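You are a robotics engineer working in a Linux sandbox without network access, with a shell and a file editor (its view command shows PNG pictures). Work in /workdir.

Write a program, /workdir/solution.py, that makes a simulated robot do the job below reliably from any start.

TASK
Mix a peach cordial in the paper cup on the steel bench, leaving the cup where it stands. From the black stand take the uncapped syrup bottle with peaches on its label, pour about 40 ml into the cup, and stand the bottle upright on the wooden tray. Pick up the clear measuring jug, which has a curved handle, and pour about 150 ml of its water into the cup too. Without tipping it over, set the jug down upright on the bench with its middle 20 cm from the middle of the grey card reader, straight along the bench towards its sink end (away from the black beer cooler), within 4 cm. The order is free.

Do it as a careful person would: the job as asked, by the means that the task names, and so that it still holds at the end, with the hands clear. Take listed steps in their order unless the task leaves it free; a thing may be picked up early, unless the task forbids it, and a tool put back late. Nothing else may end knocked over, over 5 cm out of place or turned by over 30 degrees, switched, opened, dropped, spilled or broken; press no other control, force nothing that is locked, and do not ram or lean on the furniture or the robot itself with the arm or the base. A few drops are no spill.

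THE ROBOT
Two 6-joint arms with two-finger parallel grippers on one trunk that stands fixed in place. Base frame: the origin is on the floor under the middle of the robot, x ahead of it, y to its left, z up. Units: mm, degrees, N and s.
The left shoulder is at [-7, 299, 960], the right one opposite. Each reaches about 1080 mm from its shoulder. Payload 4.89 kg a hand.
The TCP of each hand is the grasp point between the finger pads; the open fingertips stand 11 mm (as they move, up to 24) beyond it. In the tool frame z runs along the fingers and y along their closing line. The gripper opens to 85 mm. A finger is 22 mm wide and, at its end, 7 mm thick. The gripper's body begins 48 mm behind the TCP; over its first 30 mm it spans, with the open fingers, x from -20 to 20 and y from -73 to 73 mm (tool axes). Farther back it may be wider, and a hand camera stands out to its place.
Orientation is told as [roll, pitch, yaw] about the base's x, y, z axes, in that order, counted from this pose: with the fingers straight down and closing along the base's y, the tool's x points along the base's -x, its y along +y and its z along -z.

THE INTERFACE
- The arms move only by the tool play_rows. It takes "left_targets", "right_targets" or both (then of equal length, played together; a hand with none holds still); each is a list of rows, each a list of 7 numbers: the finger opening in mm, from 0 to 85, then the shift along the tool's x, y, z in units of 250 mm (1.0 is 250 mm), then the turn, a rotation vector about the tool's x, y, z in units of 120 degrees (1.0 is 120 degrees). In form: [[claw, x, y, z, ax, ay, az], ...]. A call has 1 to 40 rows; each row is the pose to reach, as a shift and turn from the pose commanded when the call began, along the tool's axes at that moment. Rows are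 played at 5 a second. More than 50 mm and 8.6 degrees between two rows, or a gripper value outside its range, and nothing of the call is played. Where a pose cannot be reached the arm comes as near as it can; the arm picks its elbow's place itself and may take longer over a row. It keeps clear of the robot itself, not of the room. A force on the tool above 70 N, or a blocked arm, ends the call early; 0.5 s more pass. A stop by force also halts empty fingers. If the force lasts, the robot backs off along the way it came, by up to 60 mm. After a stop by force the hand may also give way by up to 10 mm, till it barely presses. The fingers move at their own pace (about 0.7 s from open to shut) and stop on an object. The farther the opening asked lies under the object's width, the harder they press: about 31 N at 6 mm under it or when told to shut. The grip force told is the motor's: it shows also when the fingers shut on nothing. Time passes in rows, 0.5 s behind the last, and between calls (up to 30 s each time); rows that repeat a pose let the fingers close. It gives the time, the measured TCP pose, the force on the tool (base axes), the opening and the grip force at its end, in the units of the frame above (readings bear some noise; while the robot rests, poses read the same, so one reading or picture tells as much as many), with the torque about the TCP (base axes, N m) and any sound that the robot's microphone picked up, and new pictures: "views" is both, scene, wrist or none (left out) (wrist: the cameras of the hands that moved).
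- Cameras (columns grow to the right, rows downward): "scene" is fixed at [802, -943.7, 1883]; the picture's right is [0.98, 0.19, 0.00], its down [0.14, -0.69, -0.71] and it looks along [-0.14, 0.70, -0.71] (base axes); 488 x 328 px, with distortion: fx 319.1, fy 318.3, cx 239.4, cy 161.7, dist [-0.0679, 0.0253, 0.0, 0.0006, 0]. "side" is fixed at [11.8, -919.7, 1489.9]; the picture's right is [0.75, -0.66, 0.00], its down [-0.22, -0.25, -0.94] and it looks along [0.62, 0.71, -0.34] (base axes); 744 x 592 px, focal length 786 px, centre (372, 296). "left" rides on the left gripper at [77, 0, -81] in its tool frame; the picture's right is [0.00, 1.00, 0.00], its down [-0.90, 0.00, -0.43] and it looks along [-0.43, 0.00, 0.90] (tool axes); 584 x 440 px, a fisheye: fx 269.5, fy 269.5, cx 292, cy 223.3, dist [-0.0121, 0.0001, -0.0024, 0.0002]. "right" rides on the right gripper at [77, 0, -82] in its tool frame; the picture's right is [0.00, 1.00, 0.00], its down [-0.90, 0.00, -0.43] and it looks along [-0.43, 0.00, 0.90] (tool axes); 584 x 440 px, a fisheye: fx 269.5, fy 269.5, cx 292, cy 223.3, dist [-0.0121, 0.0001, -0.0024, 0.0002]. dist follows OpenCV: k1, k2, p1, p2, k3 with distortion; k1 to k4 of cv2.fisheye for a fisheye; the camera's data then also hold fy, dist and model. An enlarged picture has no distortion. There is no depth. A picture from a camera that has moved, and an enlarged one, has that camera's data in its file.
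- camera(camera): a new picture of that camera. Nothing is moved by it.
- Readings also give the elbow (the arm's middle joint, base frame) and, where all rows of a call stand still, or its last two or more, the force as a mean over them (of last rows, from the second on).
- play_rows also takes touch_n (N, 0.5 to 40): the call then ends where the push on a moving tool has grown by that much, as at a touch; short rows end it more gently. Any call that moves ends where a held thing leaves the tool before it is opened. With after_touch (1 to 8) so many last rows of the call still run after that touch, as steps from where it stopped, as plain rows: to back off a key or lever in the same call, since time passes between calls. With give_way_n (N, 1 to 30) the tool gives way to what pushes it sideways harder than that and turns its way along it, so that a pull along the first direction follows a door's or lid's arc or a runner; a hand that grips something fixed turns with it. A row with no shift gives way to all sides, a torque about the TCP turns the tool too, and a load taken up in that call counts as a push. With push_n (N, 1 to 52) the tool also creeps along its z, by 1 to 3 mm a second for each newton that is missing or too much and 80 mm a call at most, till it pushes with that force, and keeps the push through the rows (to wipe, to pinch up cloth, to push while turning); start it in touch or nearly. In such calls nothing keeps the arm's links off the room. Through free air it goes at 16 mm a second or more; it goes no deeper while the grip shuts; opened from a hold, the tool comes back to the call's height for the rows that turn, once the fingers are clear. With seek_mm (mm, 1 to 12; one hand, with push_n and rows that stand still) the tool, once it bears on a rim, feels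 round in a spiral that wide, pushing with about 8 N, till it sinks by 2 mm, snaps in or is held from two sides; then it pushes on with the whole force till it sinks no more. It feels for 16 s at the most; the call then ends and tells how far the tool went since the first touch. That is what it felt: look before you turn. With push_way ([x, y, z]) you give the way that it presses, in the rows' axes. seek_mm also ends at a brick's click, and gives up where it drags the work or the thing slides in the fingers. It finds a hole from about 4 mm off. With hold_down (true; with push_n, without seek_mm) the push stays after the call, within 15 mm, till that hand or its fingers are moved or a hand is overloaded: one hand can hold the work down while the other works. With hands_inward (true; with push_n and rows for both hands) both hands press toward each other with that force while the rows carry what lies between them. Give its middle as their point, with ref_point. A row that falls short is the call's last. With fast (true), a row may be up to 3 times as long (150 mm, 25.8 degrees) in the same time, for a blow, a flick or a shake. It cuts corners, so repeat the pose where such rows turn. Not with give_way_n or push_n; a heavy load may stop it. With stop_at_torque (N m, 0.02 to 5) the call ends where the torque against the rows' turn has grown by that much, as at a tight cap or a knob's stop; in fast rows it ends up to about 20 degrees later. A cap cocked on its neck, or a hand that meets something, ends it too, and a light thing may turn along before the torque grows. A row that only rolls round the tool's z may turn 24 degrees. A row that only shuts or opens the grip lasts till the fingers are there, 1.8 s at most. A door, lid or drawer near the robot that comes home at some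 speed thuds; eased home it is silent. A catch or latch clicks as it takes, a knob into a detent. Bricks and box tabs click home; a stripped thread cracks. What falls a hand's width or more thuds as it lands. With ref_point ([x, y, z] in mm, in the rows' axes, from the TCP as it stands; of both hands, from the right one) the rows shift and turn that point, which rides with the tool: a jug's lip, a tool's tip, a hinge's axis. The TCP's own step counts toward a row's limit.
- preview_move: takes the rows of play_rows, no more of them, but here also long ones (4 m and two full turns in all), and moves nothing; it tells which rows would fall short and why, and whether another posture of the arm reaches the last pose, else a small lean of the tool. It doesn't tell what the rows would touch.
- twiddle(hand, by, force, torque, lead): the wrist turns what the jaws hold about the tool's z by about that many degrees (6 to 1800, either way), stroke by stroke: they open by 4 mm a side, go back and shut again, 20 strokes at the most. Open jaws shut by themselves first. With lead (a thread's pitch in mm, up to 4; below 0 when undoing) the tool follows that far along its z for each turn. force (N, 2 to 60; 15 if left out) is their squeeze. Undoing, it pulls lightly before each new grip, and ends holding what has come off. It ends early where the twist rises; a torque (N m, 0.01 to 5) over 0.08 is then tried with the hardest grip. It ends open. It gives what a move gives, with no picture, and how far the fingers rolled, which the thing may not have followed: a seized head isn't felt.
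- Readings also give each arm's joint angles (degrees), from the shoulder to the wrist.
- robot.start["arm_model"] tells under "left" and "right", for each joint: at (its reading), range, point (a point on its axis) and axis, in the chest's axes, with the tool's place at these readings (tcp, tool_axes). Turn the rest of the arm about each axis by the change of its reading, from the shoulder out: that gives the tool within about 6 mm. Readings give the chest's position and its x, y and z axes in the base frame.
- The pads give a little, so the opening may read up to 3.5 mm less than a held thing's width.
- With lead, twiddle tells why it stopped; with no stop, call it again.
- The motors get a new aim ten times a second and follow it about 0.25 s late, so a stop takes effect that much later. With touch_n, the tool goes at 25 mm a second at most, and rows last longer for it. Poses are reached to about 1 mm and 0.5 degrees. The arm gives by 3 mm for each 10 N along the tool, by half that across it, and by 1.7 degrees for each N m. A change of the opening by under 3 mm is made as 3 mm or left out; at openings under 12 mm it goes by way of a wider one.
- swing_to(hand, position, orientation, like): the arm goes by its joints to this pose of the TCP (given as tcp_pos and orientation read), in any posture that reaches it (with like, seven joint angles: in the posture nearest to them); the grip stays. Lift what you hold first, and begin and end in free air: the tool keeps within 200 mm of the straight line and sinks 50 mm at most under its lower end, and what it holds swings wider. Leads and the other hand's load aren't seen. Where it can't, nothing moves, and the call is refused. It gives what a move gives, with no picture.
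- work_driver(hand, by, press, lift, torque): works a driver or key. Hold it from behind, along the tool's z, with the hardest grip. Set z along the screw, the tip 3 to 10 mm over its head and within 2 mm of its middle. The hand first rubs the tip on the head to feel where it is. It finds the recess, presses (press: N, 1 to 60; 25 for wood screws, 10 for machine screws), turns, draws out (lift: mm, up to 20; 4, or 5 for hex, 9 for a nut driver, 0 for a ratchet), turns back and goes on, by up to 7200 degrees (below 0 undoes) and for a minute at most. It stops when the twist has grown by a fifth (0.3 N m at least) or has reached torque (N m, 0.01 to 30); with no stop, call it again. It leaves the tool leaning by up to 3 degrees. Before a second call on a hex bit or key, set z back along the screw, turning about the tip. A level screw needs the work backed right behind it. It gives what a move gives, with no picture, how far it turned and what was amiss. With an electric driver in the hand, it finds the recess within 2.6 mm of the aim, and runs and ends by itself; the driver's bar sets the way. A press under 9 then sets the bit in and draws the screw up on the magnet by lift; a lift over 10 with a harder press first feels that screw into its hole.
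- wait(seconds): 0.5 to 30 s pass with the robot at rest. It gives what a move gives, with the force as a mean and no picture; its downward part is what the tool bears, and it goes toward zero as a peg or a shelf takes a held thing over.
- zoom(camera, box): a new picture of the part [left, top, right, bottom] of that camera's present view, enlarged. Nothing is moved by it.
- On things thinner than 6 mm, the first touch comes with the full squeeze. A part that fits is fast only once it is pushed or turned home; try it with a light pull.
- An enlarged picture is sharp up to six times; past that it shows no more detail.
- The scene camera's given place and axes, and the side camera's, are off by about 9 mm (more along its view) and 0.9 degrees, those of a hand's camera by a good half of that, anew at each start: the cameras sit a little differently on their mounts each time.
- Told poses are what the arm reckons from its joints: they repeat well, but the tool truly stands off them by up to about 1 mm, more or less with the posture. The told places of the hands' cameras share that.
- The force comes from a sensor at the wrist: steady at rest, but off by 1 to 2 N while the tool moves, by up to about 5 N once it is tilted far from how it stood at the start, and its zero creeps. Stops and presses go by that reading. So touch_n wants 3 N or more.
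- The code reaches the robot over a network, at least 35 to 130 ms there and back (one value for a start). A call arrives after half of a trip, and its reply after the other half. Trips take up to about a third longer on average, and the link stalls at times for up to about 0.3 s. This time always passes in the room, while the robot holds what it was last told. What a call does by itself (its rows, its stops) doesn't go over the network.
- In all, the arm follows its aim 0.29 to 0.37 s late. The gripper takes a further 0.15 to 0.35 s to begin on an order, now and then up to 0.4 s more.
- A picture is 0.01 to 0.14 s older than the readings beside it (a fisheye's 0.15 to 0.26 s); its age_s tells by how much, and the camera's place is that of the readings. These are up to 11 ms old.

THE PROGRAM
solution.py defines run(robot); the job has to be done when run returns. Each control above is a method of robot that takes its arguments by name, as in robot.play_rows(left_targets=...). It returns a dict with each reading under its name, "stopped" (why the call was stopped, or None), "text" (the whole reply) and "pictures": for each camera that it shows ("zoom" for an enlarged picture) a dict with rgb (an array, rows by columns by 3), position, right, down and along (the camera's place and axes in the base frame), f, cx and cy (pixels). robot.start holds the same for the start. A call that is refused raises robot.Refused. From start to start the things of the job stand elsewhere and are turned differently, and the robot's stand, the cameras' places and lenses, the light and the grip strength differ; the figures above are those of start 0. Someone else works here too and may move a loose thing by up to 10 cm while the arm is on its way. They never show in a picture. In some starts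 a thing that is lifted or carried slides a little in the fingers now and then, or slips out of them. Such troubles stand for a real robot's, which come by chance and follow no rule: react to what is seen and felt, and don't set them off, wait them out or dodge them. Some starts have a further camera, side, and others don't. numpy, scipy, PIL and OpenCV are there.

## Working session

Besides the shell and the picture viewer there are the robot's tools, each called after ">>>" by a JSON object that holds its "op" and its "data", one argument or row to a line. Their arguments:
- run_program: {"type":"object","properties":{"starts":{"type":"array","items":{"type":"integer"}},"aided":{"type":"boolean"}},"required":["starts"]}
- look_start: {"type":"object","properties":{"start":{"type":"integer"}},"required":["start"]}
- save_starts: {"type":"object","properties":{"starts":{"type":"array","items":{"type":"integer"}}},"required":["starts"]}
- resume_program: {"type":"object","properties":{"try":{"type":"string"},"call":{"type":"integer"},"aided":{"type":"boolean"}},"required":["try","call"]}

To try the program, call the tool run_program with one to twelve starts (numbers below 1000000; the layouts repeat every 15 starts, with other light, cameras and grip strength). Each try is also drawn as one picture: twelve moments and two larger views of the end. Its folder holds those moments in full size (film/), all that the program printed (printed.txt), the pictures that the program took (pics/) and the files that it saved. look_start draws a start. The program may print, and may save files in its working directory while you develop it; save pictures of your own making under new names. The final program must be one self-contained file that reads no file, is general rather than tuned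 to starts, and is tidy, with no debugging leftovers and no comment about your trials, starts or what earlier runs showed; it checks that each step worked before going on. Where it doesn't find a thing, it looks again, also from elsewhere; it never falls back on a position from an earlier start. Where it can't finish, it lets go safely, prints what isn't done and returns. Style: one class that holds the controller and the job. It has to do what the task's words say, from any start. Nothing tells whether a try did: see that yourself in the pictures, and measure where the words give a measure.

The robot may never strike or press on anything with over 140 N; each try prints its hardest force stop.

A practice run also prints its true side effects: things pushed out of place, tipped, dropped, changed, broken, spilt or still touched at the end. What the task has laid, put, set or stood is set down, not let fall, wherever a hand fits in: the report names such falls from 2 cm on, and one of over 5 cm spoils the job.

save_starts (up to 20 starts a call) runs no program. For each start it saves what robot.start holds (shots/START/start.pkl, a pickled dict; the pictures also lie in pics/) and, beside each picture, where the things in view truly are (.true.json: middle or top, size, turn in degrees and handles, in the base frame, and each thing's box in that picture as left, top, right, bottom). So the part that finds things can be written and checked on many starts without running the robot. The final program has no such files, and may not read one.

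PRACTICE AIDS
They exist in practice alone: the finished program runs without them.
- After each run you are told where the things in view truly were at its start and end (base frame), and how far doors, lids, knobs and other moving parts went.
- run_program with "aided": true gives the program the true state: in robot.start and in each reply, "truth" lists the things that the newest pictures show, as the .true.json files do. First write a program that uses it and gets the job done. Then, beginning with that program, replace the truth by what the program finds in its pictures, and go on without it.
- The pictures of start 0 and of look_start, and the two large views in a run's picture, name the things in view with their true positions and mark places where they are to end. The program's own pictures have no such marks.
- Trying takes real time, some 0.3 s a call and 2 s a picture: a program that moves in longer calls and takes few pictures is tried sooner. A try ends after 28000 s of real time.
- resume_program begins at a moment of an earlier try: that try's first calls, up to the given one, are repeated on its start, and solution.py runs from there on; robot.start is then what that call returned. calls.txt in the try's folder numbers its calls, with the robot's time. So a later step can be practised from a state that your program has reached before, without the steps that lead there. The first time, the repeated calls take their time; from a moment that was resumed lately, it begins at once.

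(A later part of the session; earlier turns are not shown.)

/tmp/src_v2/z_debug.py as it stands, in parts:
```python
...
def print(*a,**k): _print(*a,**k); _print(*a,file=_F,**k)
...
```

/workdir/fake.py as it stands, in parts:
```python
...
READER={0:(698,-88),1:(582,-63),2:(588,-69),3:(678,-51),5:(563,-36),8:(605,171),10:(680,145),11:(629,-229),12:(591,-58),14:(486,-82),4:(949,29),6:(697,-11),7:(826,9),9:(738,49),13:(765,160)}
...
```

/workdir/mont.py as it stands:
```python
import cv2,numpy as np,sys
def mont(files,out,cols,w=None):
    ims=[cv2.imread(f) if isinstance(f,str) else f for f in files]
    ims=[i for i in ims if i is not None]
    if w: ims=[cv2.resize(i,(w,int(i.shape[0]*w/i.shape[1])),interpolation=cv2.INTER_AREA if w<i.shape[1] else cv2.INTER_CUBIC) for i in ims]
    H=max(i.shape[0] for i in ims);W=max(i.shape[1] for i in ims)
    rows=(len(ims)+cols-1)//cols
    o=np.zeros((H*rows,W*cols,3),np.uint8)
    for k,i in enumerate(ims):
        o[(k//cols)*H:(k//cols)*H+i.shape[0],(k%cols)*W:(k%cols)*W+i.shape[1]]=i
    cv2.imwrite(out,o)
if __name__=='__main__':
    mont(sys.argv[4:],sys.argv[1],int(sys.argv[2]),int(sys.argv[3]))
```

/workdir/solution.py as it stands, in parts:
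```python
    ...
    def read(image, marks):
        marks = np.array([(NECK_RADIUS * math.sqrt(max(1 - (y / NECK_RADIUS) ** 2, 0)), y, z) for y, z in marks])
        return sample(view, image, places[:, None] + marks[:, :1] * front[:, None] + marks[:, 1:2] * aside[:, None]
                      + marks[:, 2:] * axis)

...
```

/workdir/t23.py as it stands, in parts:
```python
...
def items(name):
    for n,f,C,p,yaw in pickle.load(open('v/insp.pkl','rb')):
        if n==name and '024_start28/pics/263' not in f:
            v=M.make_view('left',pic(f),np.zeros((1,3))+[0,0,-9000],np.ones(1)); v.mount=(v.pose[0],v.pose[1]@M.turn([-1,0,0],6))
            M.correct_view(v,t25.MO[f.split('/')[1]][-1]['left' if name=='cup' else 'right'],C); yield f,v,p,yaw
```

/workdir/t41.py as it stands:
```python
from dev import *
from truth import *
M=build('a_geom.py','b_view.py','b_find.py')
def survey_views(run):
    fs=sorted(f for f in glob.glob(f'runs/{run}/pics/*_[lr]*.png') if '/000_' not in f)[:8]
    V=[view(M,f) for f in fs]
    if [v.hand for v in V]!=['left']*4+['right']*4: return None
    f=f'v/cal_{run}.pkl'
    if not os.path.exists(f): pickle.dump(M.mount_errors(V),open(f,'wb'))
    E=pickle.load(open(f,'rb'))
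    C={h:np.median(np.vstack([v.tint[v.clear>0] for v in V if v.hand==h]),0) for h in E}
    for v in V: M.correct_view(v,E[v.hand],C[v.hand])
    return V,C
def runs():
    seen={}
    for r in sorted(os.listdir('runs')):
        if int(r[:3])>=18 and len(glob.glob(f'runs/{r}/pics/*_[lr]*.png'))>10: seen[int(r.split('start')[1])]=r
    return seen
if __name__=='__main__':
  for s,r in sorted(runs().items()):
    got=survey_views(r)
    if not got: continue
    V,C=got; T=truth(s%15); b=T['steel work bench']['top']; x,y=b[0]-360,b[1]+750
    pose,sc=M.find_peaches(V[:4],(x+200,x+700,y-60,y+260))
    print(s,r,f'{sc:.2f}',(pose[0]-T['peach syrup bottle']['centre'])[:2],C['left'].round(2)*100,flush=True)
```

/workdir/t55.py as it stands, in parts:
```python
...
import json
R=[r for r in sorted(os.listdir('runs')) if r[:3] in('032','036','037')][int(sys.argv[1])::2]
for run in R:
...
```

>>> {"op": "run_program", "data": {
  "starts": [1502,3012,4513,6014,7501,9003,10504,12007,13509,15011,16505,18000],
  "aided": false
}}

```text
start 1502: the program ran to its end; ended at 639 s after 383 calls; force stops 0; side effects: none; picture: runs/038_start1502/film.png
truly, at the start (base frame, mm): peach syrup bottle middle [766.0, 481.0, 1058.0], turned -48.0 degrees; paper cup middle [573.0, 78.0, 956.0], turned 1.0 degrees; serving tray top [998.0, -336.0, 909.0], turned 91.0 degrees; measuring jug middle [578.0, -349.0, 972.0], turned 5.0 degrees; steel work bench top [770.0, -410.0, 900.0], turned -90.0 degrees; card reader three key middle [563.0, -86.0, 934.0], slid to -0.0 (shut 0.0, open 2.0); card reader six key middle [547.0, -86.0, 931.0], slid to -0.0 (shut 0.0, open 2.0); card reader nine key middle [531.0, -86.0, 928.0], slid to -0.0 (shut 0.0, open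 2.0); card reader enter key middle [514.0, -86.0, 925.0], slid to -0.0 (shut 0.0, open 2.0); card reader two key middle [563.0, -69.0, 934.0], slid to -0.0 (shut 0.0, open 2.0); card reader five key middle [547.0, -69.0, 931.0], slid to -0.0 (shut 0.0, open 2.0); card reader eight key middle [531.0, -69.0, 928.0], slid to -0.0 (shut 0.0, open 2.0); card reader zero key middle [514.0, -69.0, 925.0], slid to -0.0 (shut 0.0, open 2.0); card reader one key middle [563.0, -53.0, 934.0], slid to -0.0 (shut 0.0, open 2.0); card reader four key middle [547.0, -53.0, 931.0], slid to -0.0 (shut 0.0, open 2.0); card reader seven key middle [531.0, -53.0, 928.0], slid to -0.0 (shut 0.0, open 2.0)
truly, at the end (base frame, mm): peach syrup bottle middle [1006.0, -340.0, 1067.0], turned -128.0 degrees; paper cup middle [573.0, 78.0, 956.0], turned 1.0 degrees; serving tray top [998.0, -336.0, 909.0], turned 91.0 degrees; measuring jug middle [591.0, -272.0, 972.0], turned -31.0 degrees; steel work bench top [770.0, -410.0, 900.0], turned -90.0 degrees
truly, parts that move: card reader three key slides from 0 (shut) to 2 (open) mm: -0 at the start, -0 to -0 on the way, -0 at the end; card reader six key slides from 0 (shut) to 2 (open) mm: -0 at the start, -0 to -0 on the way, -0 at the end; card reader nine key slides from 0 (shut) to 2 (open) mm: -0 at the start, -0 to -0 on the way, -0 at the end; card reader enter key slides from 0 (shut) to 2 (open) mm: -0 at the start, -0 to -0 on the way, -0 at the end; card reader two key slides from 0 (shut) to 2 (open) mm: -0 at the start, -0 to -0 on the way, -0 at the end; card reader five key slides from 0 (shut) to 2 (open) mm: -0 at the start, -0 to -0 on the way, -0 at the end; card reader eight key slides from 0 (shut) to 2 (open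) mm: -0 at the start, -0 to -0 on the way, -0 at the end; card reader zero key slides from 0 (shut) to 2 (open) mm: -0 at the start, -0 to -0 on the way, -0 at the end
add syrup: the bottle has slipped in the right hand
Done: 41 ml of syrup and 150 ml of water.

start 3012: the program ran to its end; ended at 562 s after 364 calls; force stops 0; side effects: none; picture: runs/038_start3012/film.png
truly, at the start (base frame, mm): peach syrup bottle middle [766.0, 331.0, 1058.0], turned -48.0 degrees; paper cup middle [724.0, 96.0, 956.0], turned -51.0 degrees; serving tray top [884.0, -513.0, 909.0], turned 90.0 degrees; measuring jug middle [515.0, -382.0, 972.0], turned 7.0 degrees; steel work bench top [770.0, -560.0, 900.0], turned -90.0 degrees; card reader cancel key middle [517.0, -42.0, 925.0], slid to -0.0 (shut 0.0, open 2.0); card reader seven key middle [534.0, -42.0, 928.0], slid to -0.0 (shut 0.0, open 2.0); card reader zero key middle [517.0, -58.0, 925.0], slid to -0.0 (shut 0.0, open 2.0); card reader four key middle [550.0, -42.0, 931.0], slid to -0.0 (shut 0.0, open 2.0); card reader eight key middle [534.0, -58.0, 928.0], slid to -0.0 (shut 0.0, open 2.0); card reader enter key middle [517.0, -75.0, 925.0], slid to -0.0 (shut 0.0, open 2.0); card reader one key middle [566.0, -42.0, 934.0], slid to -0.0 (shut 0.0, open 2.0); card reader five key middle [550.0, -58.0, 931.0], slid to -0.0 (shut 0.0, open 2.0); card reader nine key middle [534.0, -75.0, 928.0], slid to -0.0 (shut 0.0, open 2.0); card reader two key middle [566.0, -58.0, 934.0], slid to -0.0 (shut 0.0, open 2.0); card reader six key middle [550.0, -75.0, 931.0], slid to -0.0 (shut 0.0, open 2.0)
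truly, at the end (base frame, mm): peach syrup bottle middle [882.0, -515.0, 1067.0], turned -136.0 degrees; paper cup middle [724.0, 96.0, 956.0], turned -51.0 degrees; serving tray top [884.0, -513.0, 909.0], turned 90.0 degrees; measuring jug middle [596.0, -263.0, 972.0], turned -40.0 degrees; steel work bench top [770.0, -560.0, 900.0], turned -90.0 degrees; chilled water tap handle middle [553.0, 498.0, 1339.0], turned to 0.0 degrees (shut 0.0, open 48.0); water flow lever middle [586.0, 463.0, 1274.0], turned to 80.0 degrees (shut 0.0, open 90.0); beer tap handle middle [553.0, 583.0, 1345.0], turned to 0.0 degrees (shut 0.0, open 48.0)
truly, parts that move: card reader cancel key slides from 0 (shut) to 2 (open) mm: -0 at the start, -0 to -0 on the way, -0 at the end; card reader seven key slides from 0 (shut) to 2 (open) mm: -0 at the start, -0 to -0 on the way, -0 at the end; card reader zero key slides from 0 (shut) to 2 (open) mm: -0 at the start, -0 to -0 on the way, -0 at the end; card reader four key slides from 0 (shut) to 2 (open) mm: -0 at the start, -0 to -0 on the way, -0 at the end; card reader eight key slides from 0 (shut) to 2 (open) mm: -0 at the start, -0 to -0 on the way, -0 at the end; card reader enter key slides from 0 (shut) to 2 (open) mm: -0 at the start, -0 to -0 on the way, -0 at the end; card reader one key slides from 0 (shut) to 2 (open) mm: -0 at the start, -0 to -0 on the way, -0 at the end; card reader five key slides from 0 (shut) to 2 (open) mm: -0 at the start, -0 to -0 on the way, -0 at the end
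Done: 43 ml of syrup and 147 ml of water.

start 4513: the program ran to its end; ended at 755 s after 451 calls; force stops 0; side effects: none; picture: runs/038_start4513/film.png
truly, at the start (base frame, mm): peach syrup bottle middle [766.0, 431.0, 1058.0], turned -48.0 degrees; paper cup middle [595.0, 246.0, 956.0], turned 157.0 degrees; serving tray top [926.0, -366.0, 909.0], turned 96.0 degrees; measuring jug middle [642.0, -260.0, 972.0], turned -89.0 degrees; steel work bench top [770.0, -460.0, 900.0], turned -90.0 degrees; water flow lever middle [586.0, 563.0, 1274.0], turned to 80.0 degrees (shut 0.0, open 90.0); chilled water tap handle middle [553.0, 598.0, 1339.0], turned to 0.0 degrees (shut 0.0, open 48.0); tall beer glass middle [688.0, 451.0, 979.0], turned 75.0 degrees; syrup bottle cap middle [851.0, 432.0, 1206.0], turned -28.0 degrees; card reader cancel key middle [694.0, 177.0, 925.0], slid to -0.0 (shut 0.0, open 2.0); faceted tumbler middle [546.0, 601.0, 1021.0], turned -80.0 degrees; card reader zero key middle [694.0, 161.0, 925.0], slid to -0.0 (shut 0.0, open 2.0); card reader seven key middle [711.0, 177.0, 928.0], slid to -0.0 (shut 0.0, open 2.0); card reader enter key middle [694.0, 144.0, 925.0], slid to -0.0 (shut 0.0, open 2.0); card reader eight key middle [711.0, 161.0, 928.0], slid to -0.0 (shut 0.0, open 2.0); card reader four key middle [727.0, 177.0, 931.0], slid to -0.0 (shut 0.0, open 2.0)
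truly, at the end (base frame, mm): peach syrup bottle middle [937.0, -365.0, 1067.0], turned -124.0 degrees; paper cup middle [595.0, 246.0, 956.0], turned 157.0 degrees; serving tray top [926.0, -366.0, 909.0], turned 96.0 degrees; measuring jug middle [763.0, -32.0, 972.0], turned 131.0 degrees; steel work bench top [770.0, -460.0, 900.0], turned -90.0 degrees; water flow lever middle [586.0, 563.0, 1274.0], turned to 80.0 degrees (shut 0.0, open 90.0); chilled water tap handle middle [553.0, 598.0, 1339.0], turned to 0.0 degrees (shut 0.0, open 48.0)
truly, parts that move: water flow lever turns from 0 (shut) to 90 (open) degrees: 80 at the start, 80 to 80 on the way, 80 at the end; chilled water tap handle turns from 0 (shut) to 48 (open) degrees: 0 at the start, 0 to 0 on the way, 0 at the end; card reader cancel key slides from 0 (shut) to 2 (open) mm: -0 at the start, -0 to -0 on the way, -0 at the end; card reader zero key slides from 0 (shut) to 2 (open) mm: -0 at the start, -0 to -0 on the way, -0 at the end; card reader seven key slides from 0 (shut) to 2 (open) mm: -0 at the start, -0 to -0 on the way, -0 at the end; card reader enter key slides from 0 (shut) to 2 (open) mm: -0 at the start, -0 to -0 on the way, -0 at the end; card reader eight key slides from 0 (shut) to 2 (open) mm: -0 at the start, -0 to -0 on the way, -0 at the end; card reader four key slides from 0 (shut) to 2 (open) mm: -0 at the start, -0 to -0 on the way, -0 at the end
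add water: there is no way to pour from the jug
Done: 37 ml of syrup and 147 ml of water.

start 6014: the program ran to its end; ended at 581 s after 338 calls; force stops 0; side effects: none; picture: runs/038_start6014/film.png
truly, at the start (base frame, mm): peach syrup bottle middle [716.0, 431.0, 1058.0], turned -48.0 degrees; paper cup middle [461.0, 98.0, 956.0], turned 91.0 degrees; serving tray top [910.0, -425.0, 909.0], turned -90.0 degrees; measuring jug middle [550.0, -214.0, 972.0], turned 173.0 degrees; steel work bench top [720.0, -460.0, 900.0], turned -90.0 degrees; card reader seven key middle [429.0, -66.0, 928.0], slid to -0.0 (shut 0.0, open 2.0); card reader four key middle [445.0, -66.0, 931.0], slid to -0.0 (shut 0.0, open 2.0); card reader cancel key middle [412.0, -66.0, 925.0], slid to -0.0 (shut 0.0, open 2.0); card reader one key middle [461.0, -66.0, 934.0], slid to -0.0 (shut 0.0, open 2.0); card reader eight key middle [429.0, -82.0, 928.0], slid to -0.0 (shut 0.0, open 2.0); card reader five key middle [445.0, -82.0, 931.0], slid to -0.0 (shut 0.0, open 2.0); card reader zero key middle [412.0, -82.0, 925.0], slid to -0.0 (shut 0.0, open 2.0); card reader two key middle [461.0, -82.0, 934.0], slid to -0.0 (shut 0.0, open 2.0); card reader nine key middle [429.0, -99.0, 928.0], slid to -0.0 (shut 0.0, open 2.0); card reader six key middle [445.0, -99.0, 931.0], slid to -0.0 (shut 0.0, open 2.0); card reader enter key middle [412.0, -99.0, 925.0], slid to -0.0 (shut 0.0, open 2.0)
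truly, at the end (base frame, mm): peach syrup bottle middle [910.0, -425.0, 1067.0], turned -138.0 degrees; paper cup middle [461.0, 98.0, 956.0], turned 91.0 degrees; serving tray top [910.0, -425.0, 909.0], turned -90.0 degrees; measuring jug middle [479.0, -282.0, 972.0], turned 179.0 degrees; steel work bench top [720.0, -460.0, 900.0], turned -90.0 degrees; water flow lever middle [535.0, 563.0, 1274.0], turned to 80.0 degrees (shut 0.0, open 90.0); chilled water tap handle middle [503.0, 598.0, 1339.0], turned to 0.0 degrees (shut 0.0, open 48.0); card reader enter key middle [412.0, -99.0, 925.0], slid to -0.0 (shut 0.0, open 2.0); card reader nine key middle [429.0, -99.0, 928.0], slid to -0.0 (shut 0.0, open 2.0)
truly, parts that move: card reader seven key slides from 0 (shut) to 2 (open) mm: -0 at the start, -0 to -0 on the way, -0 at the end; card reader four key slides from 0 (shut) to 2 (open) mm: -0 at the start, -0 to -0 on the way, -0 at the end; card reader cancel key slides from 0 (shut) to 2 (open) mm: -0 at the start, -0 to -0 on the way, -0 at the end; card reader one key slides from 0 (shut) to 2 (open) mm: -0 at the start, -0 to -0 on the way, -0 at the end; card reader eight key slides from 0 (shut) to 2 (open) mm: -0 at the start, -0 to -0 on the way, -0 at the end; card reader five key slides from 0 (shut) to 2 (open) mm: -0 at the start, -0 to -0 on the way, -0 at the end; card reader zero key slides from 0 (shut) to 2 (open) mm: -0 at the start, -0 to -0 on the way, -0 at the end; card reader two key slides from 0 (shut) to 2 (open) mm: -0 at the start, -0 to -0 on the way, -0 at the end
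Done: 41 ml of syrup and 147 ml of water.

start 7501: the program ran to its end; ended at 578 s after 357 calls; force stops 0; side effects: none; picture: runs/038_start7501/film.png
truly, at the start (base frame, mm): peach syrup bottle middle [766.0, 381.0, 1058.0], turned -48.0 degrees; paper cup middle [690.0, 108.0, 956.0], turned 79.0 degrees; serving tray top [926.0, -500.0, 909.0], turned 0.0 degrees; measuring jug middle [516.0, -424.0, 972.0], turned 18.0 degrees; steel work bench top [770.0, -510.0, 900.0], turned -90.0 degrees; card reader cancel key middle [508.0, -47.0, 925.0], slid to -0.0 (shut 0.0, open 2.0); card reader seven key middle [525.0, -47.0, 928.0], slid to -0.0 (shut 0.0, open 2.0); card reader zero key middle [508.0, -63.0, 925.0], slid to -0.0 (shut 0.0, open 2.0); card reader four key middle [541.0, -47.0, 931.0], slid to -0.0 (shut 0.0, open 2.0); card reader eight key middle [525.0, -63.0, 928.0], slid to -0.0 (shut 0.0, open 2.0); card reader enter key middle [508.0, -80.0, 925.0], slid to -0.0 (shut 0.0, open 2.0); card reader one key middle [557.0, -47.0, 934.0], slid to -0.0 (shut 0.0, open 2.0); card reader five key middle [541.0, -63.0, 931.0], slid to -0.0 (shut 0.0, open 2.0); card reader nine key middle [525.0, -80.0, 928.0], slid to -0.0 (shut 0.0, open 2.0); card reader two key middle [557.0, -63.0, 934.0], slid to -0.0 (shut 0.0, open 2.0); card reader six key middle [541.0, -80.0, 931.0], slid to -0.0 (shut 0.0, open 2.0)
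truly, at the end (base frame, mm): peach syrup bottle middle [935.0, -505.0, 1067.0], turned -124.0 degrees; paper cup middle [690.0, 108.0, 956.0], turned 79.0 degrees; serving tray top [926.0, -500.0, 909.0], turned 0.0 degrees; measuring jug middle [582.0, -270.0, 972.0], turned -41.0 degrees; steel work bench top [770.0, -510.0, 900.0], turned -90.0 degrees; chilled water tap handle middle [553.0, 548.0, 1339.0], turned to 0.0 degrees (shut 0.0, open 48.0)
truly, parts that move: card reader cancel key slides from 0 (shut) to 2 (open) mm: -0 at the start, -0 to -0 on the way, -0 at the end; card reader seven key slides from 0 (shut) to 2 (open) mm: -0 at the start, -0 to -0 on the way, -0 at the end; card reader zero key slides from 0 (shut) to 2 (open) mm: -0 at the start, -0 to -0 on the way, -0 at the end; card reader four key slides from 0 (shut) to 2 (open) mm: -0 at the start, -0 to -0 on the way, -0 at the end; card reader eight key slides from 0 (shut) to 2 (open) mm: -0 at the start, -0 to -0 on the way, -0 at the end; card reader enter key slides from 0 (shut) to 2 (open) mm: -0 at the start, -0 to -0 on the way, -0 at the end; card reader one key slides from 0 (shut) to 2 (open) mm: -0 at the start, -0 to -0 on the way, -0 at the end; card reader five key slides from 0 (shut) to 2 (open) mm: -0 at the start, -0 to -0 on the way, -0 at the end
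Done: 42 ml of syrup and 147 ml of water.

start 9003: the program ran to its end; ended at 602 s after 350 calls; force stops 0; side effects: none; picture: runs/038_start9003/film.png
truly, at the start (base frame, mm): peach syrup bottle middle [766.0, 431.0, 1058.0], turned -48.0 degrees; paper cup middle [552.0, 240.0, 956.0], turned -124.0 degrees; serving tray top [987.0, -404.0, 909.0], turned 94.0 degrees; measuring jug middle [568.0, -339.0, 972.0], turned 87.0 degrees; steel work bench top [770.0, -460.0, 900.0], turned -90.0 degrees; card reader cancel key middle [604.0, -35.0, 925.0], slid to -0.0 (shut 0.0, open 2.0); card reader zero key middle [604.0, -51.0, 925.0], slid to -0.0 (shut 0.0, open 2.0); card reader seven key middle [621.0, -35.0, 928.0], slid to -0.0 (shut 0.0, open 2.0)
truly, at the end (base frame, mm): peach syrup bottle middle [988.0, -406.0, 1067.0], turned -129.0 degrees; paper cup middle [552.0, 240.0, 956.0], turned -124.0 degrees; serving tray top [987.0, -404.0, 909.0], turned 94.0 degrees; measuring jug middle [677.0, -240.0, 972.0], turned 112.0 degrees; steel work bench top [770.0, -460.0, 900.0], turned -90.0 degrees; water flow lever middle [586.0, 563.0, 1274.0], turned to 80.0 degrees (shut 0.0, open 90.0); chilled water tap handle middle [553.0, 598.0, 1339.0], turned to 0.0 degrees (shut 0.0, open 48.0)
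truly, parts that move: card reader cancel key slides from 0 (shut) to 2 (open) mm: -0 at the start, -0 to -0 on the way, -0 at the end; card reader zero key slides from 0 (shut) to 2 (open) mm: -0 at the start, -0 to -0 on the way, -0 at the end; card reader seven key slides from 0 (shut) to 2 (open) mm: -0 at the start, -0 to -0 on the way, -0 at the end; water flow lever turns from 0 (shut) to 90 (open) degrees: 80 at the start, 80 to 80 on the way, 80 at the end; chilled water tap handle turns from 0 (shut) to 48 (open) degrees: 0 at the start, 0 to 0 on the way, 0 at the end; card reader four key slides from 0 (shut) to 2 (open) mm: -0 at the start, -0 to -0 on the way, -0 at the end; card reader eight key slides from 0 (shut) to 2 (open) mm: -0 at the start, -0 to -0 on the way, -0 at the end; card reader enter key slides from 0 (shut) to 2 (open) mm: -0 at the start, -0 to -0 on the way, -0 at the end
Done: 38 ml of syrup and 147 ml of water.

start 10504: the program ran to its end; ended at 681 s after 420 calls; force stops 0; side effects: none; picture: runs/038_start10504/film.png
truly, at the start (base frame, mm): peach syrup bottle middle [766.0, 381.0, 1058.0], turned -48.0 degrees; paper cup middle [701.0, 148.0, 956.0], turned -7.0 degrees; serving tray top [960.0, -475.0, 909.0], turned -90.0 degrees; measuring jug middle [617.0, -321.0, 972.0], turned 94.0 degrees; steel work bench top [770.0, -510.0, 900.0], turned -90.0 degrees
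truly, at the end (base frame, mm): peach syrup bottle middle [962.0, -476.0, 1067.0], turned -134.0 degrees; paper cup middle [701.0, 148.0, 956.0], turned -7.0 degrees; serving tray top [960.0, -475.0, 909.0], turned -90.0 degrees; measuring jug middle [954.0, -166.0, 972.0], turned 68.0 degrees; steel work bench top [770.0, -510.0, 900.0], turned -90.0 degrees; chilled water tap handle middle [553.0, 548.0, 1339.0], turned to 0.0 degrees (shut 0.0, open 48.0); water flow lever middle [586.0, 513.0, 1274.0], turned to 80.0 degrees (shut 0.0, open 90.0)
truly, parts that move: chilled water tap handle turns from 0 (shut) to 48 (open) degrees: 0 at the start, 0 to 0 on the way, 0 at the end; water flow lever turns from 0 (shut) to 90 (open) degrees: 80 at the start, 80 to 80 on the way, 80 at the end; card reader nine key slides from 0 (shut) to 2 (open) mm: -0 at the start, -0 to -0 on the way, -0 at the end; card reader six key slides from 0 (shut) to 2 (open) mm: -0 at the start, -0 to -0 on the way, -0 at the end; card reader three key slides from 0 (shut) to 2 (open) mm: -0 at the start, -0 to -0 on the way, -0 at the end; card reader cancel key slides from 0 (shut) to 2 (open) mm: -0 at the start, -0 to -0 on the way, -0 at the end; card reader zero key slides from 0 (shut) to 2 (open) mm: -0 at the start, -0 to -0 on the way, -0 at the end; card reader seven key slides from 0 (shut) to 2 (open) mm: -0 at the start, -0 to -0 on the way, -0 at the end
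Done: 42 ml of syrup and 150 ml of water.

start 12007: the program ran to its end; ended at 596 s after 355 calls; force stops 0; side effects: none; picture: runs/038_start12007/film.png
truly, at the start (base frame, mm): peach syrup bottle middle [766.0, 331.0, 1058.0], turned -48.0 degrees; paper cup middle [531.0, 121.0, 956.0], turned -44.0 degrees; serving tray top [960.0, -525.0, 909.0], turned -90.0 degrees; measuring jug middle [590.0, -496.0, 972.0], turned -174.0 degrees; steel work bench top [770.0, -560.0, 900.0], turned -90.0 degrees
truly, at the end (base frame, mm): peach syrup bottle middle [967.0, -529.0, 1067.0], turned -138.0 degrees; paper cup middle [531.0, 121.0, 956.0], turned -44.0 degrees; serving tray top [960.0, -525.0, 909.0], turned -90.0 degrees; measuring jug middle [819.0, -192.0, 972.0], turned -180.0 degrees; steel work bench top [770.0, -560.0, 900.0], turned -90.0 degrees; chilled water tap handle middle [553.0, 498.0, 1339.0], turned to 0.0 degrees (shut 0.0, open 48.0); water flow lever middle [586.0, 463.0, 1274.0], turned to 80.0 degrees (shut 0.0, open 90.0); beer tap handle middle [553.0, 583.0, 1345.0], turned to 0.0 degrees (shut 0.0, open 48.0)
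truly, parts that move: chilled water tap handle turns from 0 (shut) to 48 (open) degrees: 0 at the start, 0 to 0 on the way, 0 at the end; water flow lever turns from 0 (shut) to 90 (open) degrees: 80 at the start, 80 to 80 on the way, 80 at the end; beer tap handle turns from 0 (shut) to 48 (open) degrees: 0 at the start, 0 to 0 on the way, 0 at the end; beer flow lever turns from 0 (shut) to 90 (open) degrees: 80 at the start, 80 to 80 on the way, 80 at the end; card reader cancel key slides from 0 (shut) to 2 (open) mm: -0 at the start, -0 to -0 on the way, -0 at the end; card reader zero key slides from 0 (shut) to 2 (open) mm: -0 at the start, -0 to -0 on the way, -0 at the end; card reader seven key slides from 0 (shut) to 2 (open) mm: -0 at the start, -0 to -0 on the way, -0 at the end; card reader six key slides from 0 (shut) to 2 (open) mm: -0 at the start, -0 to -0 on the way, -0 at the end
Done: 39 ml of syrup and 150 ml of water.

start 13509: the program ran to its end; ended at 671 s after 400 calls; force stops 0; side effects: none; picture: runs/038_start13509/film.png
truly, at the start (base frame, mm): peach syrup bottle middle [766.0, 381.0, 1058.0], turned -48.0 degrees; paper cup middle [568.0, 183.0, 956.0], turned 113.0 degrees; serving tray top [934.0, -456.0, 909.0], turned -11.0 degrees; measuring jug middle [624.0, -335.0, 972.0], turned -83.0 degrees; steel work bench top [770.0, -510.0, 900.0], turned -90.0 degrees; chilled water tap handle middle [553.0, 548.0, 1339.0], turned to 0.0 degrees (shut 0.0, open 48.0); beer tap handle middle [553.0, 633.0, 1345.0], turned to 0.0 degrees (shut 0.0, open 48.0); water flow lever middle [586.0, 513.0, 1274.0], turned to 80.0 degrees (shut 0.0, open 90.0); faceted tumbler middle [546.0, 551.0, 1021.0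], turned -80.0 degrees; paper towel middle [569.0, 588.0, 971.0], its own corners [[496.0, 725.0, 973.0], [496.0, 469.0, 947.0], [642.0, 462.0, 950.0], [642.0, 725.0, 974.0]], 96% lying open; ham sandwich sign middle [306.0, 888.0, 1289.0], turned -30.0 degrees; wooden sign holder middle [158.0, 893.0, 1228.0], turned -20.0 degrees; pan bagna sign middle [159.0, 897.0, 1271.0], turned -20.0 degrees; tall beer glass middle [688.0, 401.0, 979.0], turned 75.0 degrees; braided drain hose middle [434.0, 704.0, 807.0]
truly, at the end (base frame, mm): peach syrup bottle middle [941.0, -461.0, 1067.0], turned -147.0 degrees; paper cup middle [568.0, 183.0, 956.0], turned 113.0 degrees; serving tray top [934.0, -456.0, 909.0], turned -11.0 degrees; measuring jug middle [745.0, -155.0, 972.0], turned -1.0 degrees; steel work bench top [770.0, -510.0, 900.0], turned -90.0 degrees; chilled water tap handle middle [553.0, 548.0, 1339.0], turned to 0.0 degrees (shut 0.0, open 48.0); water flow lever middle [586.0, 513.0, 1274.0], turned to 80.0 degrees (shut 0.0, open 90.0)
truly, parts that move: chilled water tap handle turns from 0 (shut) to 48 (open) degrees: 0 at the start, 0 to 0 on the way, 0 at the end; beer tap handle turns from 0 (shut) to 48 (open) degrees: 0 at the start, 0 to 0 on the way, 0 at the end; water flow lever turns from 0 (shut) to 90 (open) degrees: 80 at the start, 80 to 80 on the way, 80 at the end; card reader cancel key slides from 0 (shut) to 2 (open) mm: -0 at the start, -0 to -0 on the way, -0 at the end; card reader zero key slides from 0 (shut) to 2 (open) mm: -0 at the start, -0 to -0 on the way, -0 at the end; card reader enter key slides from 0 (shut) to 2 (open) mm: -0 at the start, -0 to -0 on the way, -0 at the end; card reader seven key slides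 from 0 (shut) to 2 (open) mm: -0 at the start, -0 to -0 on the way, -0 at the end; card reader eight key slides from 0 (shut) to 2 (open) mm: -0 at the start, -0 to -0 on the way, -0 at the end
Done: 43 ml of syrup and 151 ml of water.

start 15011: the program ran to its end; ended at 595 s after 362 calls; force stops 0; side effects: none; picture: runs/038_start15011/film.png
truly, at the start (base frame, mm): peach syrup bottle middle [766.0, 381.0, 1058.0], turned -48.0 degrees; paper cup middle [616.0, 80.0, 956.0], turned 104.0 degrees; serving tray top [960.0, -475.0, 909.0], turned -90.0 degrees; measuring jug middle [565.0, -470.0, 972.0], turned 5.0 degrees; steel work bench top [770.0, -510.0, 900.0], turned -90.0 degrees; card reader enter key middle [555.0, -246.0, 925.0], slid to -0.0 (shut 0.0, open 2.0); card reader zero key middle [555.0, -229.0, 925.0], slid to -0.0 (shut 0.0, open 2.0); card reader nine key middle [572.0, -246.0, 928.0], slid to -0.0 (shut 0.0, open 2.0); card reader cancel key middle [555.0, -213.0, 925.0], slid to -0.0 (shut 0.0, open 2.0); card reader eight key middle [572.0, -229.0, 928.0], slid to -0.0 (shut 0.0, open 2.0); card reader seven key middle [572.0, -213.0, 928.0], slid to -0.0 (shut 0.0, open 2.0); card reader six key middle [588.0, -246.0, 931.0], slid to -0.0 (shut 0.0, open 2.0); card reader five key middle [588.0, -229.0, 931.0], slid to -0.0 (shut 0.0, open 2.0); card reader four key middle [588.0, -213.0, 931.0], slid to -0.0 (shut 0.0, open 2.0); card reader three key middle [604.0, -246.0, 934.0], slid to -0.0 (shut 0.0, open 2.0); card reader two key middle [604.0, -229.0, 934.0], slid to -0.0 (shut 0.0, open 2.0)
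truly, at the end (base frame, mm): peach syrup bottle middle [964.0, -477.0, 1067.0], turned -111.0 degrees; paper cup middle [616.0, 80.0, 956.0], turned 104.0 degrees; serving tray top [960.0, -475.0, 909.0], turned -90.0 degrees; measuring jug middle [626.0, -433.0, 972.0], turned -64.0 degrees; steel work bench top [770.0, -510.0, 900.0], turned -90.0 degrees; chilled water tap handle middle [553.0, 548.0, 1339.0], turned to 0.0 degrees (shut 0.0, open 48.0)
truly, parts that move: card reader enter key slides from 0 (shut) to 2 (open) mm: -0 at the start, -0 to -0 on the way, -0 at the end; card reader zero key slides from 0 (shut) to 2 (open) mm: -0 at the start, -0 to -0 on the way, -0 at the end; card reader nine key slides from 0 (shut) to 2 (open) mm: -0 at the start, -0 to -0 on the way, -0 at the end; card reader cancel key slides from 0 (shut) to 2 (open) mm: -0 at the start, -0 to -0 on the way, -0 at the end; card reader eight key slides from 0 (shut) to 2 (open) mm: -0 at the start, -0 to -0 on the way, -0 at the end; card reader seven key slides from 0 (shut) to 2 (open) mm: -0 at the start, -0 to -0 on the way, -0 at the end; card reader six key slides from 0 (shut) to 2 (open) mm: -0 at the start, -0 to -0 on the way, -0 at the end; card reader five key slides from 0 (shut) to 2 (open) mm: -0 at the start, -0 to -0 on the way, -0 at the end
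Done: 40 ml of syrup and 149 ml of water.

start 16505: the program ran to its end; ended at 577 s after 355 calls; force stops 0; side effects: none; picture: runs/038_start16505/film.png
truly, at the start (base frame, mm): peach syrup bottle middle [766.0, 381.0, 1058.0], turned -48.0 degrees; paper cup middle [586.0, 190.0, 956.0], turned -82.0 degrees; serving tray top [966.0, -410.0, 909.0], turned -90.0 degrees; measuring jug middle [499.0, -366.0, 972.0], turned -84.0 degrees; steel work bench top [770.0, -510.0, 900.0], turned -90.0 degrees; chilled water tap handle middle [553.0, 548.0, 1339.0], turned to 0.0 degrees (shut 0.0, open 48.0); beer tap handle middle [553.0, 633.0, 1345.0], turned to 0.0 degrees (shut 0.0, open 48.0); faceted tumbler middle [546.0, 551.0, 1021.0], turned -80.0 degrees; paper towel middle [569.0, 588.0, 971.0], its own corners [[496.0, 725.0, 973.0], [496.0, 469.0, 947.0], [642.0, 462.0, 950.0], [642.0, 725.0, 974.0]], 96% lying open; wooden sign holder middle [158.0, 893.0, 1228.0], turned -20.0 degrees; tall beer glass middle [688.0, 401.0, 979.0], turned 75.0 degrees; pan bagna sign middle [159.0, 897.0, 1271.0], turned -20.0 degrees; braided drain hose middle [434.0, 704.0, 807.0]
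truly, at the end (base frame, mm): peach syrup bottle middle [974.0, -408.0, 1067.0], turned -109.0 degrees; paper cup middle [586.0, 190.0, 956.0], turned -82.0 degrees; serving tray top [966.0, -410.0, 909.0], turned -90.0 degrees; measuring jug middle [555.0, -237.0, 972.0], turned 170.0 degrees; steel work bench top [770.0, -510.0, 900.0], turned -90.0 degrees; chilled water tap handle middle [553.0, 548.0, 1339.0], turned to 0.0 degrees (shut 0.0, open 48.0)
truly, parts that move: chilled water tap handle turns from 0 (shut) to 48 (open) degrees: 0 at the start, 0 to 0 on the way, 0 at the end; beer tap handle turns from 0 (shut) to 48 (open) degrees: 0 at the start, 0 to 0 on the way, 0 at the end; card reader seven key slides from 0 (shut) to 2 (open) mm: -0 at the start, -0 to -0 on the way, -0 at the end; card reader four key slides from 0 (shut) to 2 (open) mm: -0 at the start, -0 to -0 on the way, -0 at the end; card reader cancel key slides from 0 (shut) to 2 (open) mm: -0 at the start, -0 to -0 on the way, -0 at the end; card reader one key slides from 0 (shut) to 2 (open) mm: -0 at the start, -0 to -0 on the way, -0 at the end; card reader eight key slides from 0 (shut) to 2 (open) mm: -0 at the start, -0 to -0 on the way, -0 at the end; card reader five key slides from 0 (shut) to 2 (open) mm: -0 at the start, -0 to -0 on the way, -0 at the end
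Done: 42 ml of syrup and 143 ml of water.

start 18000: the program ran to its end; ended at 620 s after 388 calls; force stops 0; side effects: none; picture: runs/038_start18000/film.png
truly, at the start (base frame, mm): peach syrup bottle middle [766.0, 381.0, 1058.0], turned -48.0 degrees; paper cup middle [699.0, 121.0, 956.0], turned 103.0 degrees; serving tray top [960.0, -475.0, 909.0], turned -90.0 degrees; measuring jug middle [590.0, -212.0, 972.0], turned 4.0 degrees; steel work bench top [770.0, -510.0, 900.0], turned -90.0 degrees; chilled water tap handle middle [553.0, 548.0, 1339.0], turned to 0.0 degrees (shut 0.0, open 48.0); beer tap handle middle [553.0, 633.0, 1345.0], turned to 0.0 degrees (shut 0.0, open 48.0); water flow lever middle [585.0, 513.0, 1274.0], turned to 80.0 degrees (shut 0.0, open 90.0); wooden sign holder middle [304.0, 882.0, 1228.0], turned -30.0 degrees; ham sandwich sign middle [306.0, 888.0, 1289.0], turned -30.0 degrees; faceted tumbler middle [546.0, 551.0, 1021.0], turned -80.0 degrees; paper towel middle [569.0, 588.0, 971.0], its own corners [[496.0, 725.0, 973.0], [496.0, 469.0, 947.0], [642.0, 462.0, 950.0], [642.0, 725.0, 974.0]], 96% lying open; glass vase middle [725.0, 527.0, 1559.0], turned -90.0 degrees
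truly, at the end (base frame, mm): peach syrup bottle middle [959.0, -475.0, 1067.0], turned -159.0 degrees; paper cup middle [699.0, 121.0, 956.0], turned 103.0 degrees; serving tray top [960.0, -475.0, 909.0], turned -90.0 degrees; measuring jug middle [697.0, -292.0, 972.0], turned -51.0 degrees; steel work bench top [770.0, -510.0, 900.0], turned -90.0 degrees; chilled water tap handle middle [553.0, 548.0, 1339.0], turned to 0.0 degrees (shut 0.0, open 48.0); water flow lever middle [585.0, 513.0, 1274.0], turned to 80.0 degrees (shut 0.0, open 90.0)
truly, parts that move: chilled water tap handle turns from 0 (shut) to 48 (open) degrees: 0 at the start, 0 to 0 on the way, 0 at the end; beer tap handle turns from 0 (shut) to 48 (open) degrees: 0 at the start, 0 to 0 on the way, 0 at the end; water flow lever turns from 0 (shut) to 90 (open) degrees: 80 at the start, 80 to 80 on the way, 80 at the end; card reader cancel key slides from 0 (shut) to 2 (open) mm: -0 at the start, -0 to -0 on the way, -0 at the end; card reader enter key slides from 0 (shut) to 2 (open) mm: -0 at the start, -0 to -0 on the way, -0 at the end; card reader zero key slides from 0 (shut) to 2 (open) mm: -0 at the start, -0 to -0 on the way, -0 at the end; card reader nine key slides from 0 (shut) to 2 (open) mm: -0 at the start, -0 to -0 on the way, -0 at the end; card reader eight key slides from 0 (shut) to 2 (open) mm: -0 at the start, -0 to -0 on the way, -0 at the end
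Done: 42 ml of syrup and 150 ml of water.
```

```bash
cd /workdir && python - <<'E'
import numpy as np,cv2,glob
from fake import READER
from mont import mont
jug={1502:(591,-272),3012:(596,-263),4513:(763,-32),6014:(479,-282),7501:(582,-270),9003:(677,-240),10504:(954,-166),12007:(819,-192),13509:(745,-155),15011:(626,-433),16505:(555,-237),18000:(697,-292)}
ims=[]
for s,p in jug.items():
    print(s, 'jug off goal', round(float(np.linalg.norm(np.array(p)-np.array(READER[s%15])-[0,-200]))),'mm')
    im=cv2.imread(f'runs/038_start{s}/film.png')[600:,20:620]; cv2.putText(im,str(s),(5,390),0,1,(0,255,255),2); ims.append(cv2.resize(im,(480,320)))
cv2.imwrite('v/a.png',np.vstack([np.hstack(ims[i:i+3]) for i in range(0,12,3)]))
E
sed -i "s/in('032','036','037')/in('038',)/" t55.py; (timeout 500 python t55.py 0 > /tmp/a.txt 2>&1 & timeout 500 python t55.py 1 > /tmp/b.txt 2>&1; wait); sort -n /tmp/a.txt /tmp/b.txt; cmp solution.py v/solution_v3.py && cmp solution.py runs/038_start1502/solution.py && echo "final file = tested file"; grep -nEi "truth|open\(|pickle|debug|trial|earlier|todo" solution.py
```

```text
1502 jug off goal 4 mm
3012 jug off goal 7 mm
4513 jug off goal 8 mm
6014 jug off goal 7 mm
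7501 jug off goal 7 mm
9003 jug off goal 11 mm
10504 jug off goal 7 mm
12007 jug off goal 7 mm
13509 jug off goal 8 mm
15011 jug off goal 5 mm
16505 jug off goal 8 mm
18000 jug off goal 4 mm
   1502 | s0 0.87 d 0.1/0.5 first 9/8 last 41/40 spread 1.4 | s0 0.92 d 0.1/0.4 first 39/39 last 189/190 spread 1.7
   3012 | s0 1.00 d 0.2/0.2 first 9/9 last 43/43 spread 1.0 | s0 1.00 d 0.2/0.3 first 44/44 last 189/190 spread 1.9
   4513 | s0 0.90 d 0.1/0.4 first 8/8 last 37/37 spread 0.6 | s0 0.92 d 0.3/1.2 first 41/40 last 186/184 spread 3.9
   6014 | s0 0.90 d 0.1/0.6 first 5/4 last 42/41 spread 2.0 | s0 0.94 d 0.4/0.5 first 42/43 last 187/188 spread 2.6
   7501 | s0 1.00 d 0.1/0.3 first 5/6 last 41/42 spread 1.0 | s0 1.00 d 0.0/0.3 first 44/44 last 190/189 spread 1.3
   9003 | s0 1.00 d 0.3/0.6 first 9/7 last 39/38 spread 0.8 | s0 0.96 d 0.8/1.4 first 38/41 last 181/184 spread 3.3
  10504 | s0 0.94 d 0.6/1.3 first 7/4 last 47/42 spread 2.0 | s0 0.99 d 0.1/0.4 first 44/44 last 191/192 spread 1.6
  12007 | s0 1.00 d 0.7/0.7 first 18/19 last 37/39 spread 0.5 | s0 1.00 d 0.9/0.9 first 41/38 last 189/188 spread 2.2
  13509 | s0 1.00 d 0.1/0.2 first 8/8 last 43/43 spread 1.0 | s0 1.00 d 0.3/0.5 first 44/45 last 192/194 spread 3.1
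  15011 | s0 1.00 d 0.1/0.2 first 7/7 last 39/40 spread 1.0 | s0 1.00 d 0.8/1.1 first 41/43 last 186/189 spread 2.1
  16505 | s0 1.00 d 0.1/0.4 first 6/7 last 40/42 spread 1.2 | s0 0.75 d 0.7/1.6 first 44/42 last 189/185 spread 4.8
  18000 | s0 0.80 d 0.4/0.6 first 1/1 last 42/42 spread 1.6 | s0 0.97 d 0.2/0.5 first 45/45 last 191/192 spread 1.4
final file = tested file
1735:            (then, earlier), now = readings[-3:][0], readings[-1][0]
1736:            rate = max(volume - earlier, 0) / max(now - then, 1)
```

View /workdir/v/a.png

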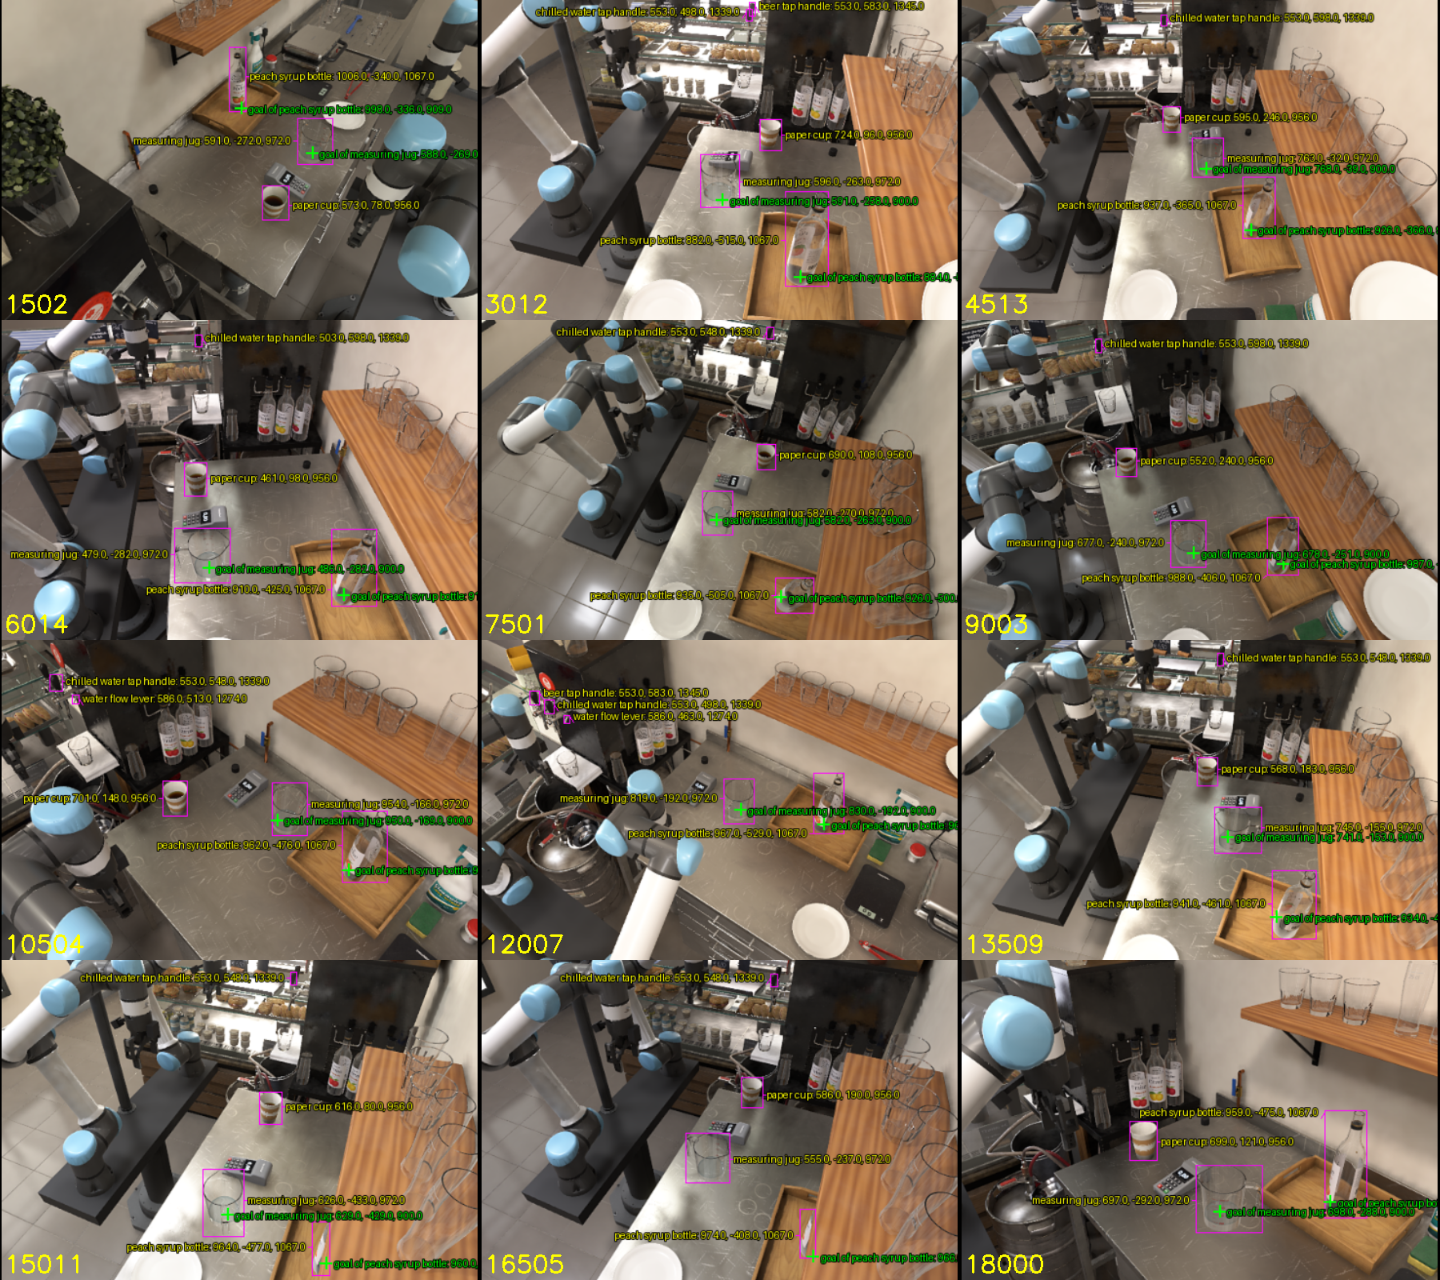

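```bash
cd /workdir && cmp solution.py v/solution_v3.py && echo identical && python3 -c "import ast;ast.parse(open('solution.py').read());print('parses')" && wc -l solution.py && grep -nE "truth|open\(|pickle|imwrite|\.save\(" solution.py; grep -nE "^class |^def " solution.py
```

```text
identical
parses
1878 solution.py
74:def unit(v):
79:def turn(axis, degrees):
83:def heading(degrees):
87:def bearing(v):
91:def wrap(degrees):
95:def axes_along(z, x):
102:def angle_between(a, b):
106:def compose(a, b):
110:def invert(a):
114:def shifted(pose, by):
118:def line(a, b, mm=20.0, degrees=6.0):
127:def lines(poses, mm=20.0):
132:def camera_pose(eye, target, roll):
140:def rowdot(a, b):
144:def forward(hand, joints):
164:def inverse(hand, poses, wrist):
190:def inverse_path(hand, poses, wrist):
197:def joint_line(hand, a, b):
205:def cheapest_chain(costs, strides, leg):
235:def finger_spheres(opening):
252:def arm_spheres(hand, joints, in_tool):
261:def gaps_between(a, a_radii, b, b_radii):
267:def own_gaps(centres, radii):
278:def box_distance(points, boxes):
286:def post_distance(points, place, radius, top):
293:def ring(count, radius, z, size):
305:def load_spheres(grip):
313:def thing_distance(name, pose, points):
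331:def other_bottles(place):
343:def standing(place, yaw=0.0, lift=0.0):
350:def looking_down(x, y, z, yaw=0, lean=0):
354:def make_grip(thing, hand, wrist, opening, widths, place, axes, stations, hinge, cost=0):
364:def aimed(grip, poses):
369:def joint_way(joints, aims):
377:def joints_for(grip, poses):
381:def neck_grip(lean):
387:def body_grip():
392:def handle_grip(side, wrist):
399:def rim_grip(side, way):
406:def tool_for(grip, pose):
411:def slips(x=0.0, y=0.0, z=0.0, pivot=0.0, yaw=0.0):
416:def slipped(pose, hinge, changes):
423:def way_in(grip, tool):
430:def parked_body(hand):
435:def pour_pose(name, cup, way, spin, tilt):
495:def make_lens(picture):
504:def make_view(hand, picture, centres, radii):
521:def nudged(pose, change):
526:def correct_view(view, error, cast):
532:def lens_bend(view, angle):
536:def own_rays(view, at):
547:def pixels(view, points):
557:def zoom_box(lens, target, size):
568:def sample(view, image, points):
576:def in_parts(rate, places, size=10000):
581:def level_grid(box, z, step):
587:def box_around(place, reach):
591:def mean_of_seen(values, axis=0, least=0.0):
597:def mosaic(views, images, grid):
604:def moved(image, by):
611:def peak(scores):
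615:def mount_errors(views):
655:def softened(residuals):
662:def find_bench(views):
684:def dark_line(inside, on, outside):
688:def bright_rim(inside, on, outside):
692:def find_ring(views, box, z, radius):
711:def fit_outline(views, pose, outline, spread, contrast, reaches):
734:def trace(view, points, ways, up, contrast, reach):
751:def grain_of(view):
759:def runs_along(view, grain, curves):
765:def jug_rim():
773:def fit_cup(view, pose, reaches):
784:def cup_scores(view, places):
799:def find_cup(views, box):
817:def cup_bore(z):
821:def cup_volume(level):
826:def far_wall(view, cup):
837:def floor_light(wall):
842:def cup_level(wall, before, edge):
857:def fit_jug(views, pose):
861:def find_jug(views, box):
880:def find_reader(views, box):
905:def find_tray(views, box):
937:def find_peaches(views, box):
948:def neck_scores(view, places, axis):
969:def find_bottle(view, feet, axes):
981:def outline_scores(view, places, axes):
995:def rim_scores(view, places, axes):
1004:class Cordial:
1877:def run(robot):
```

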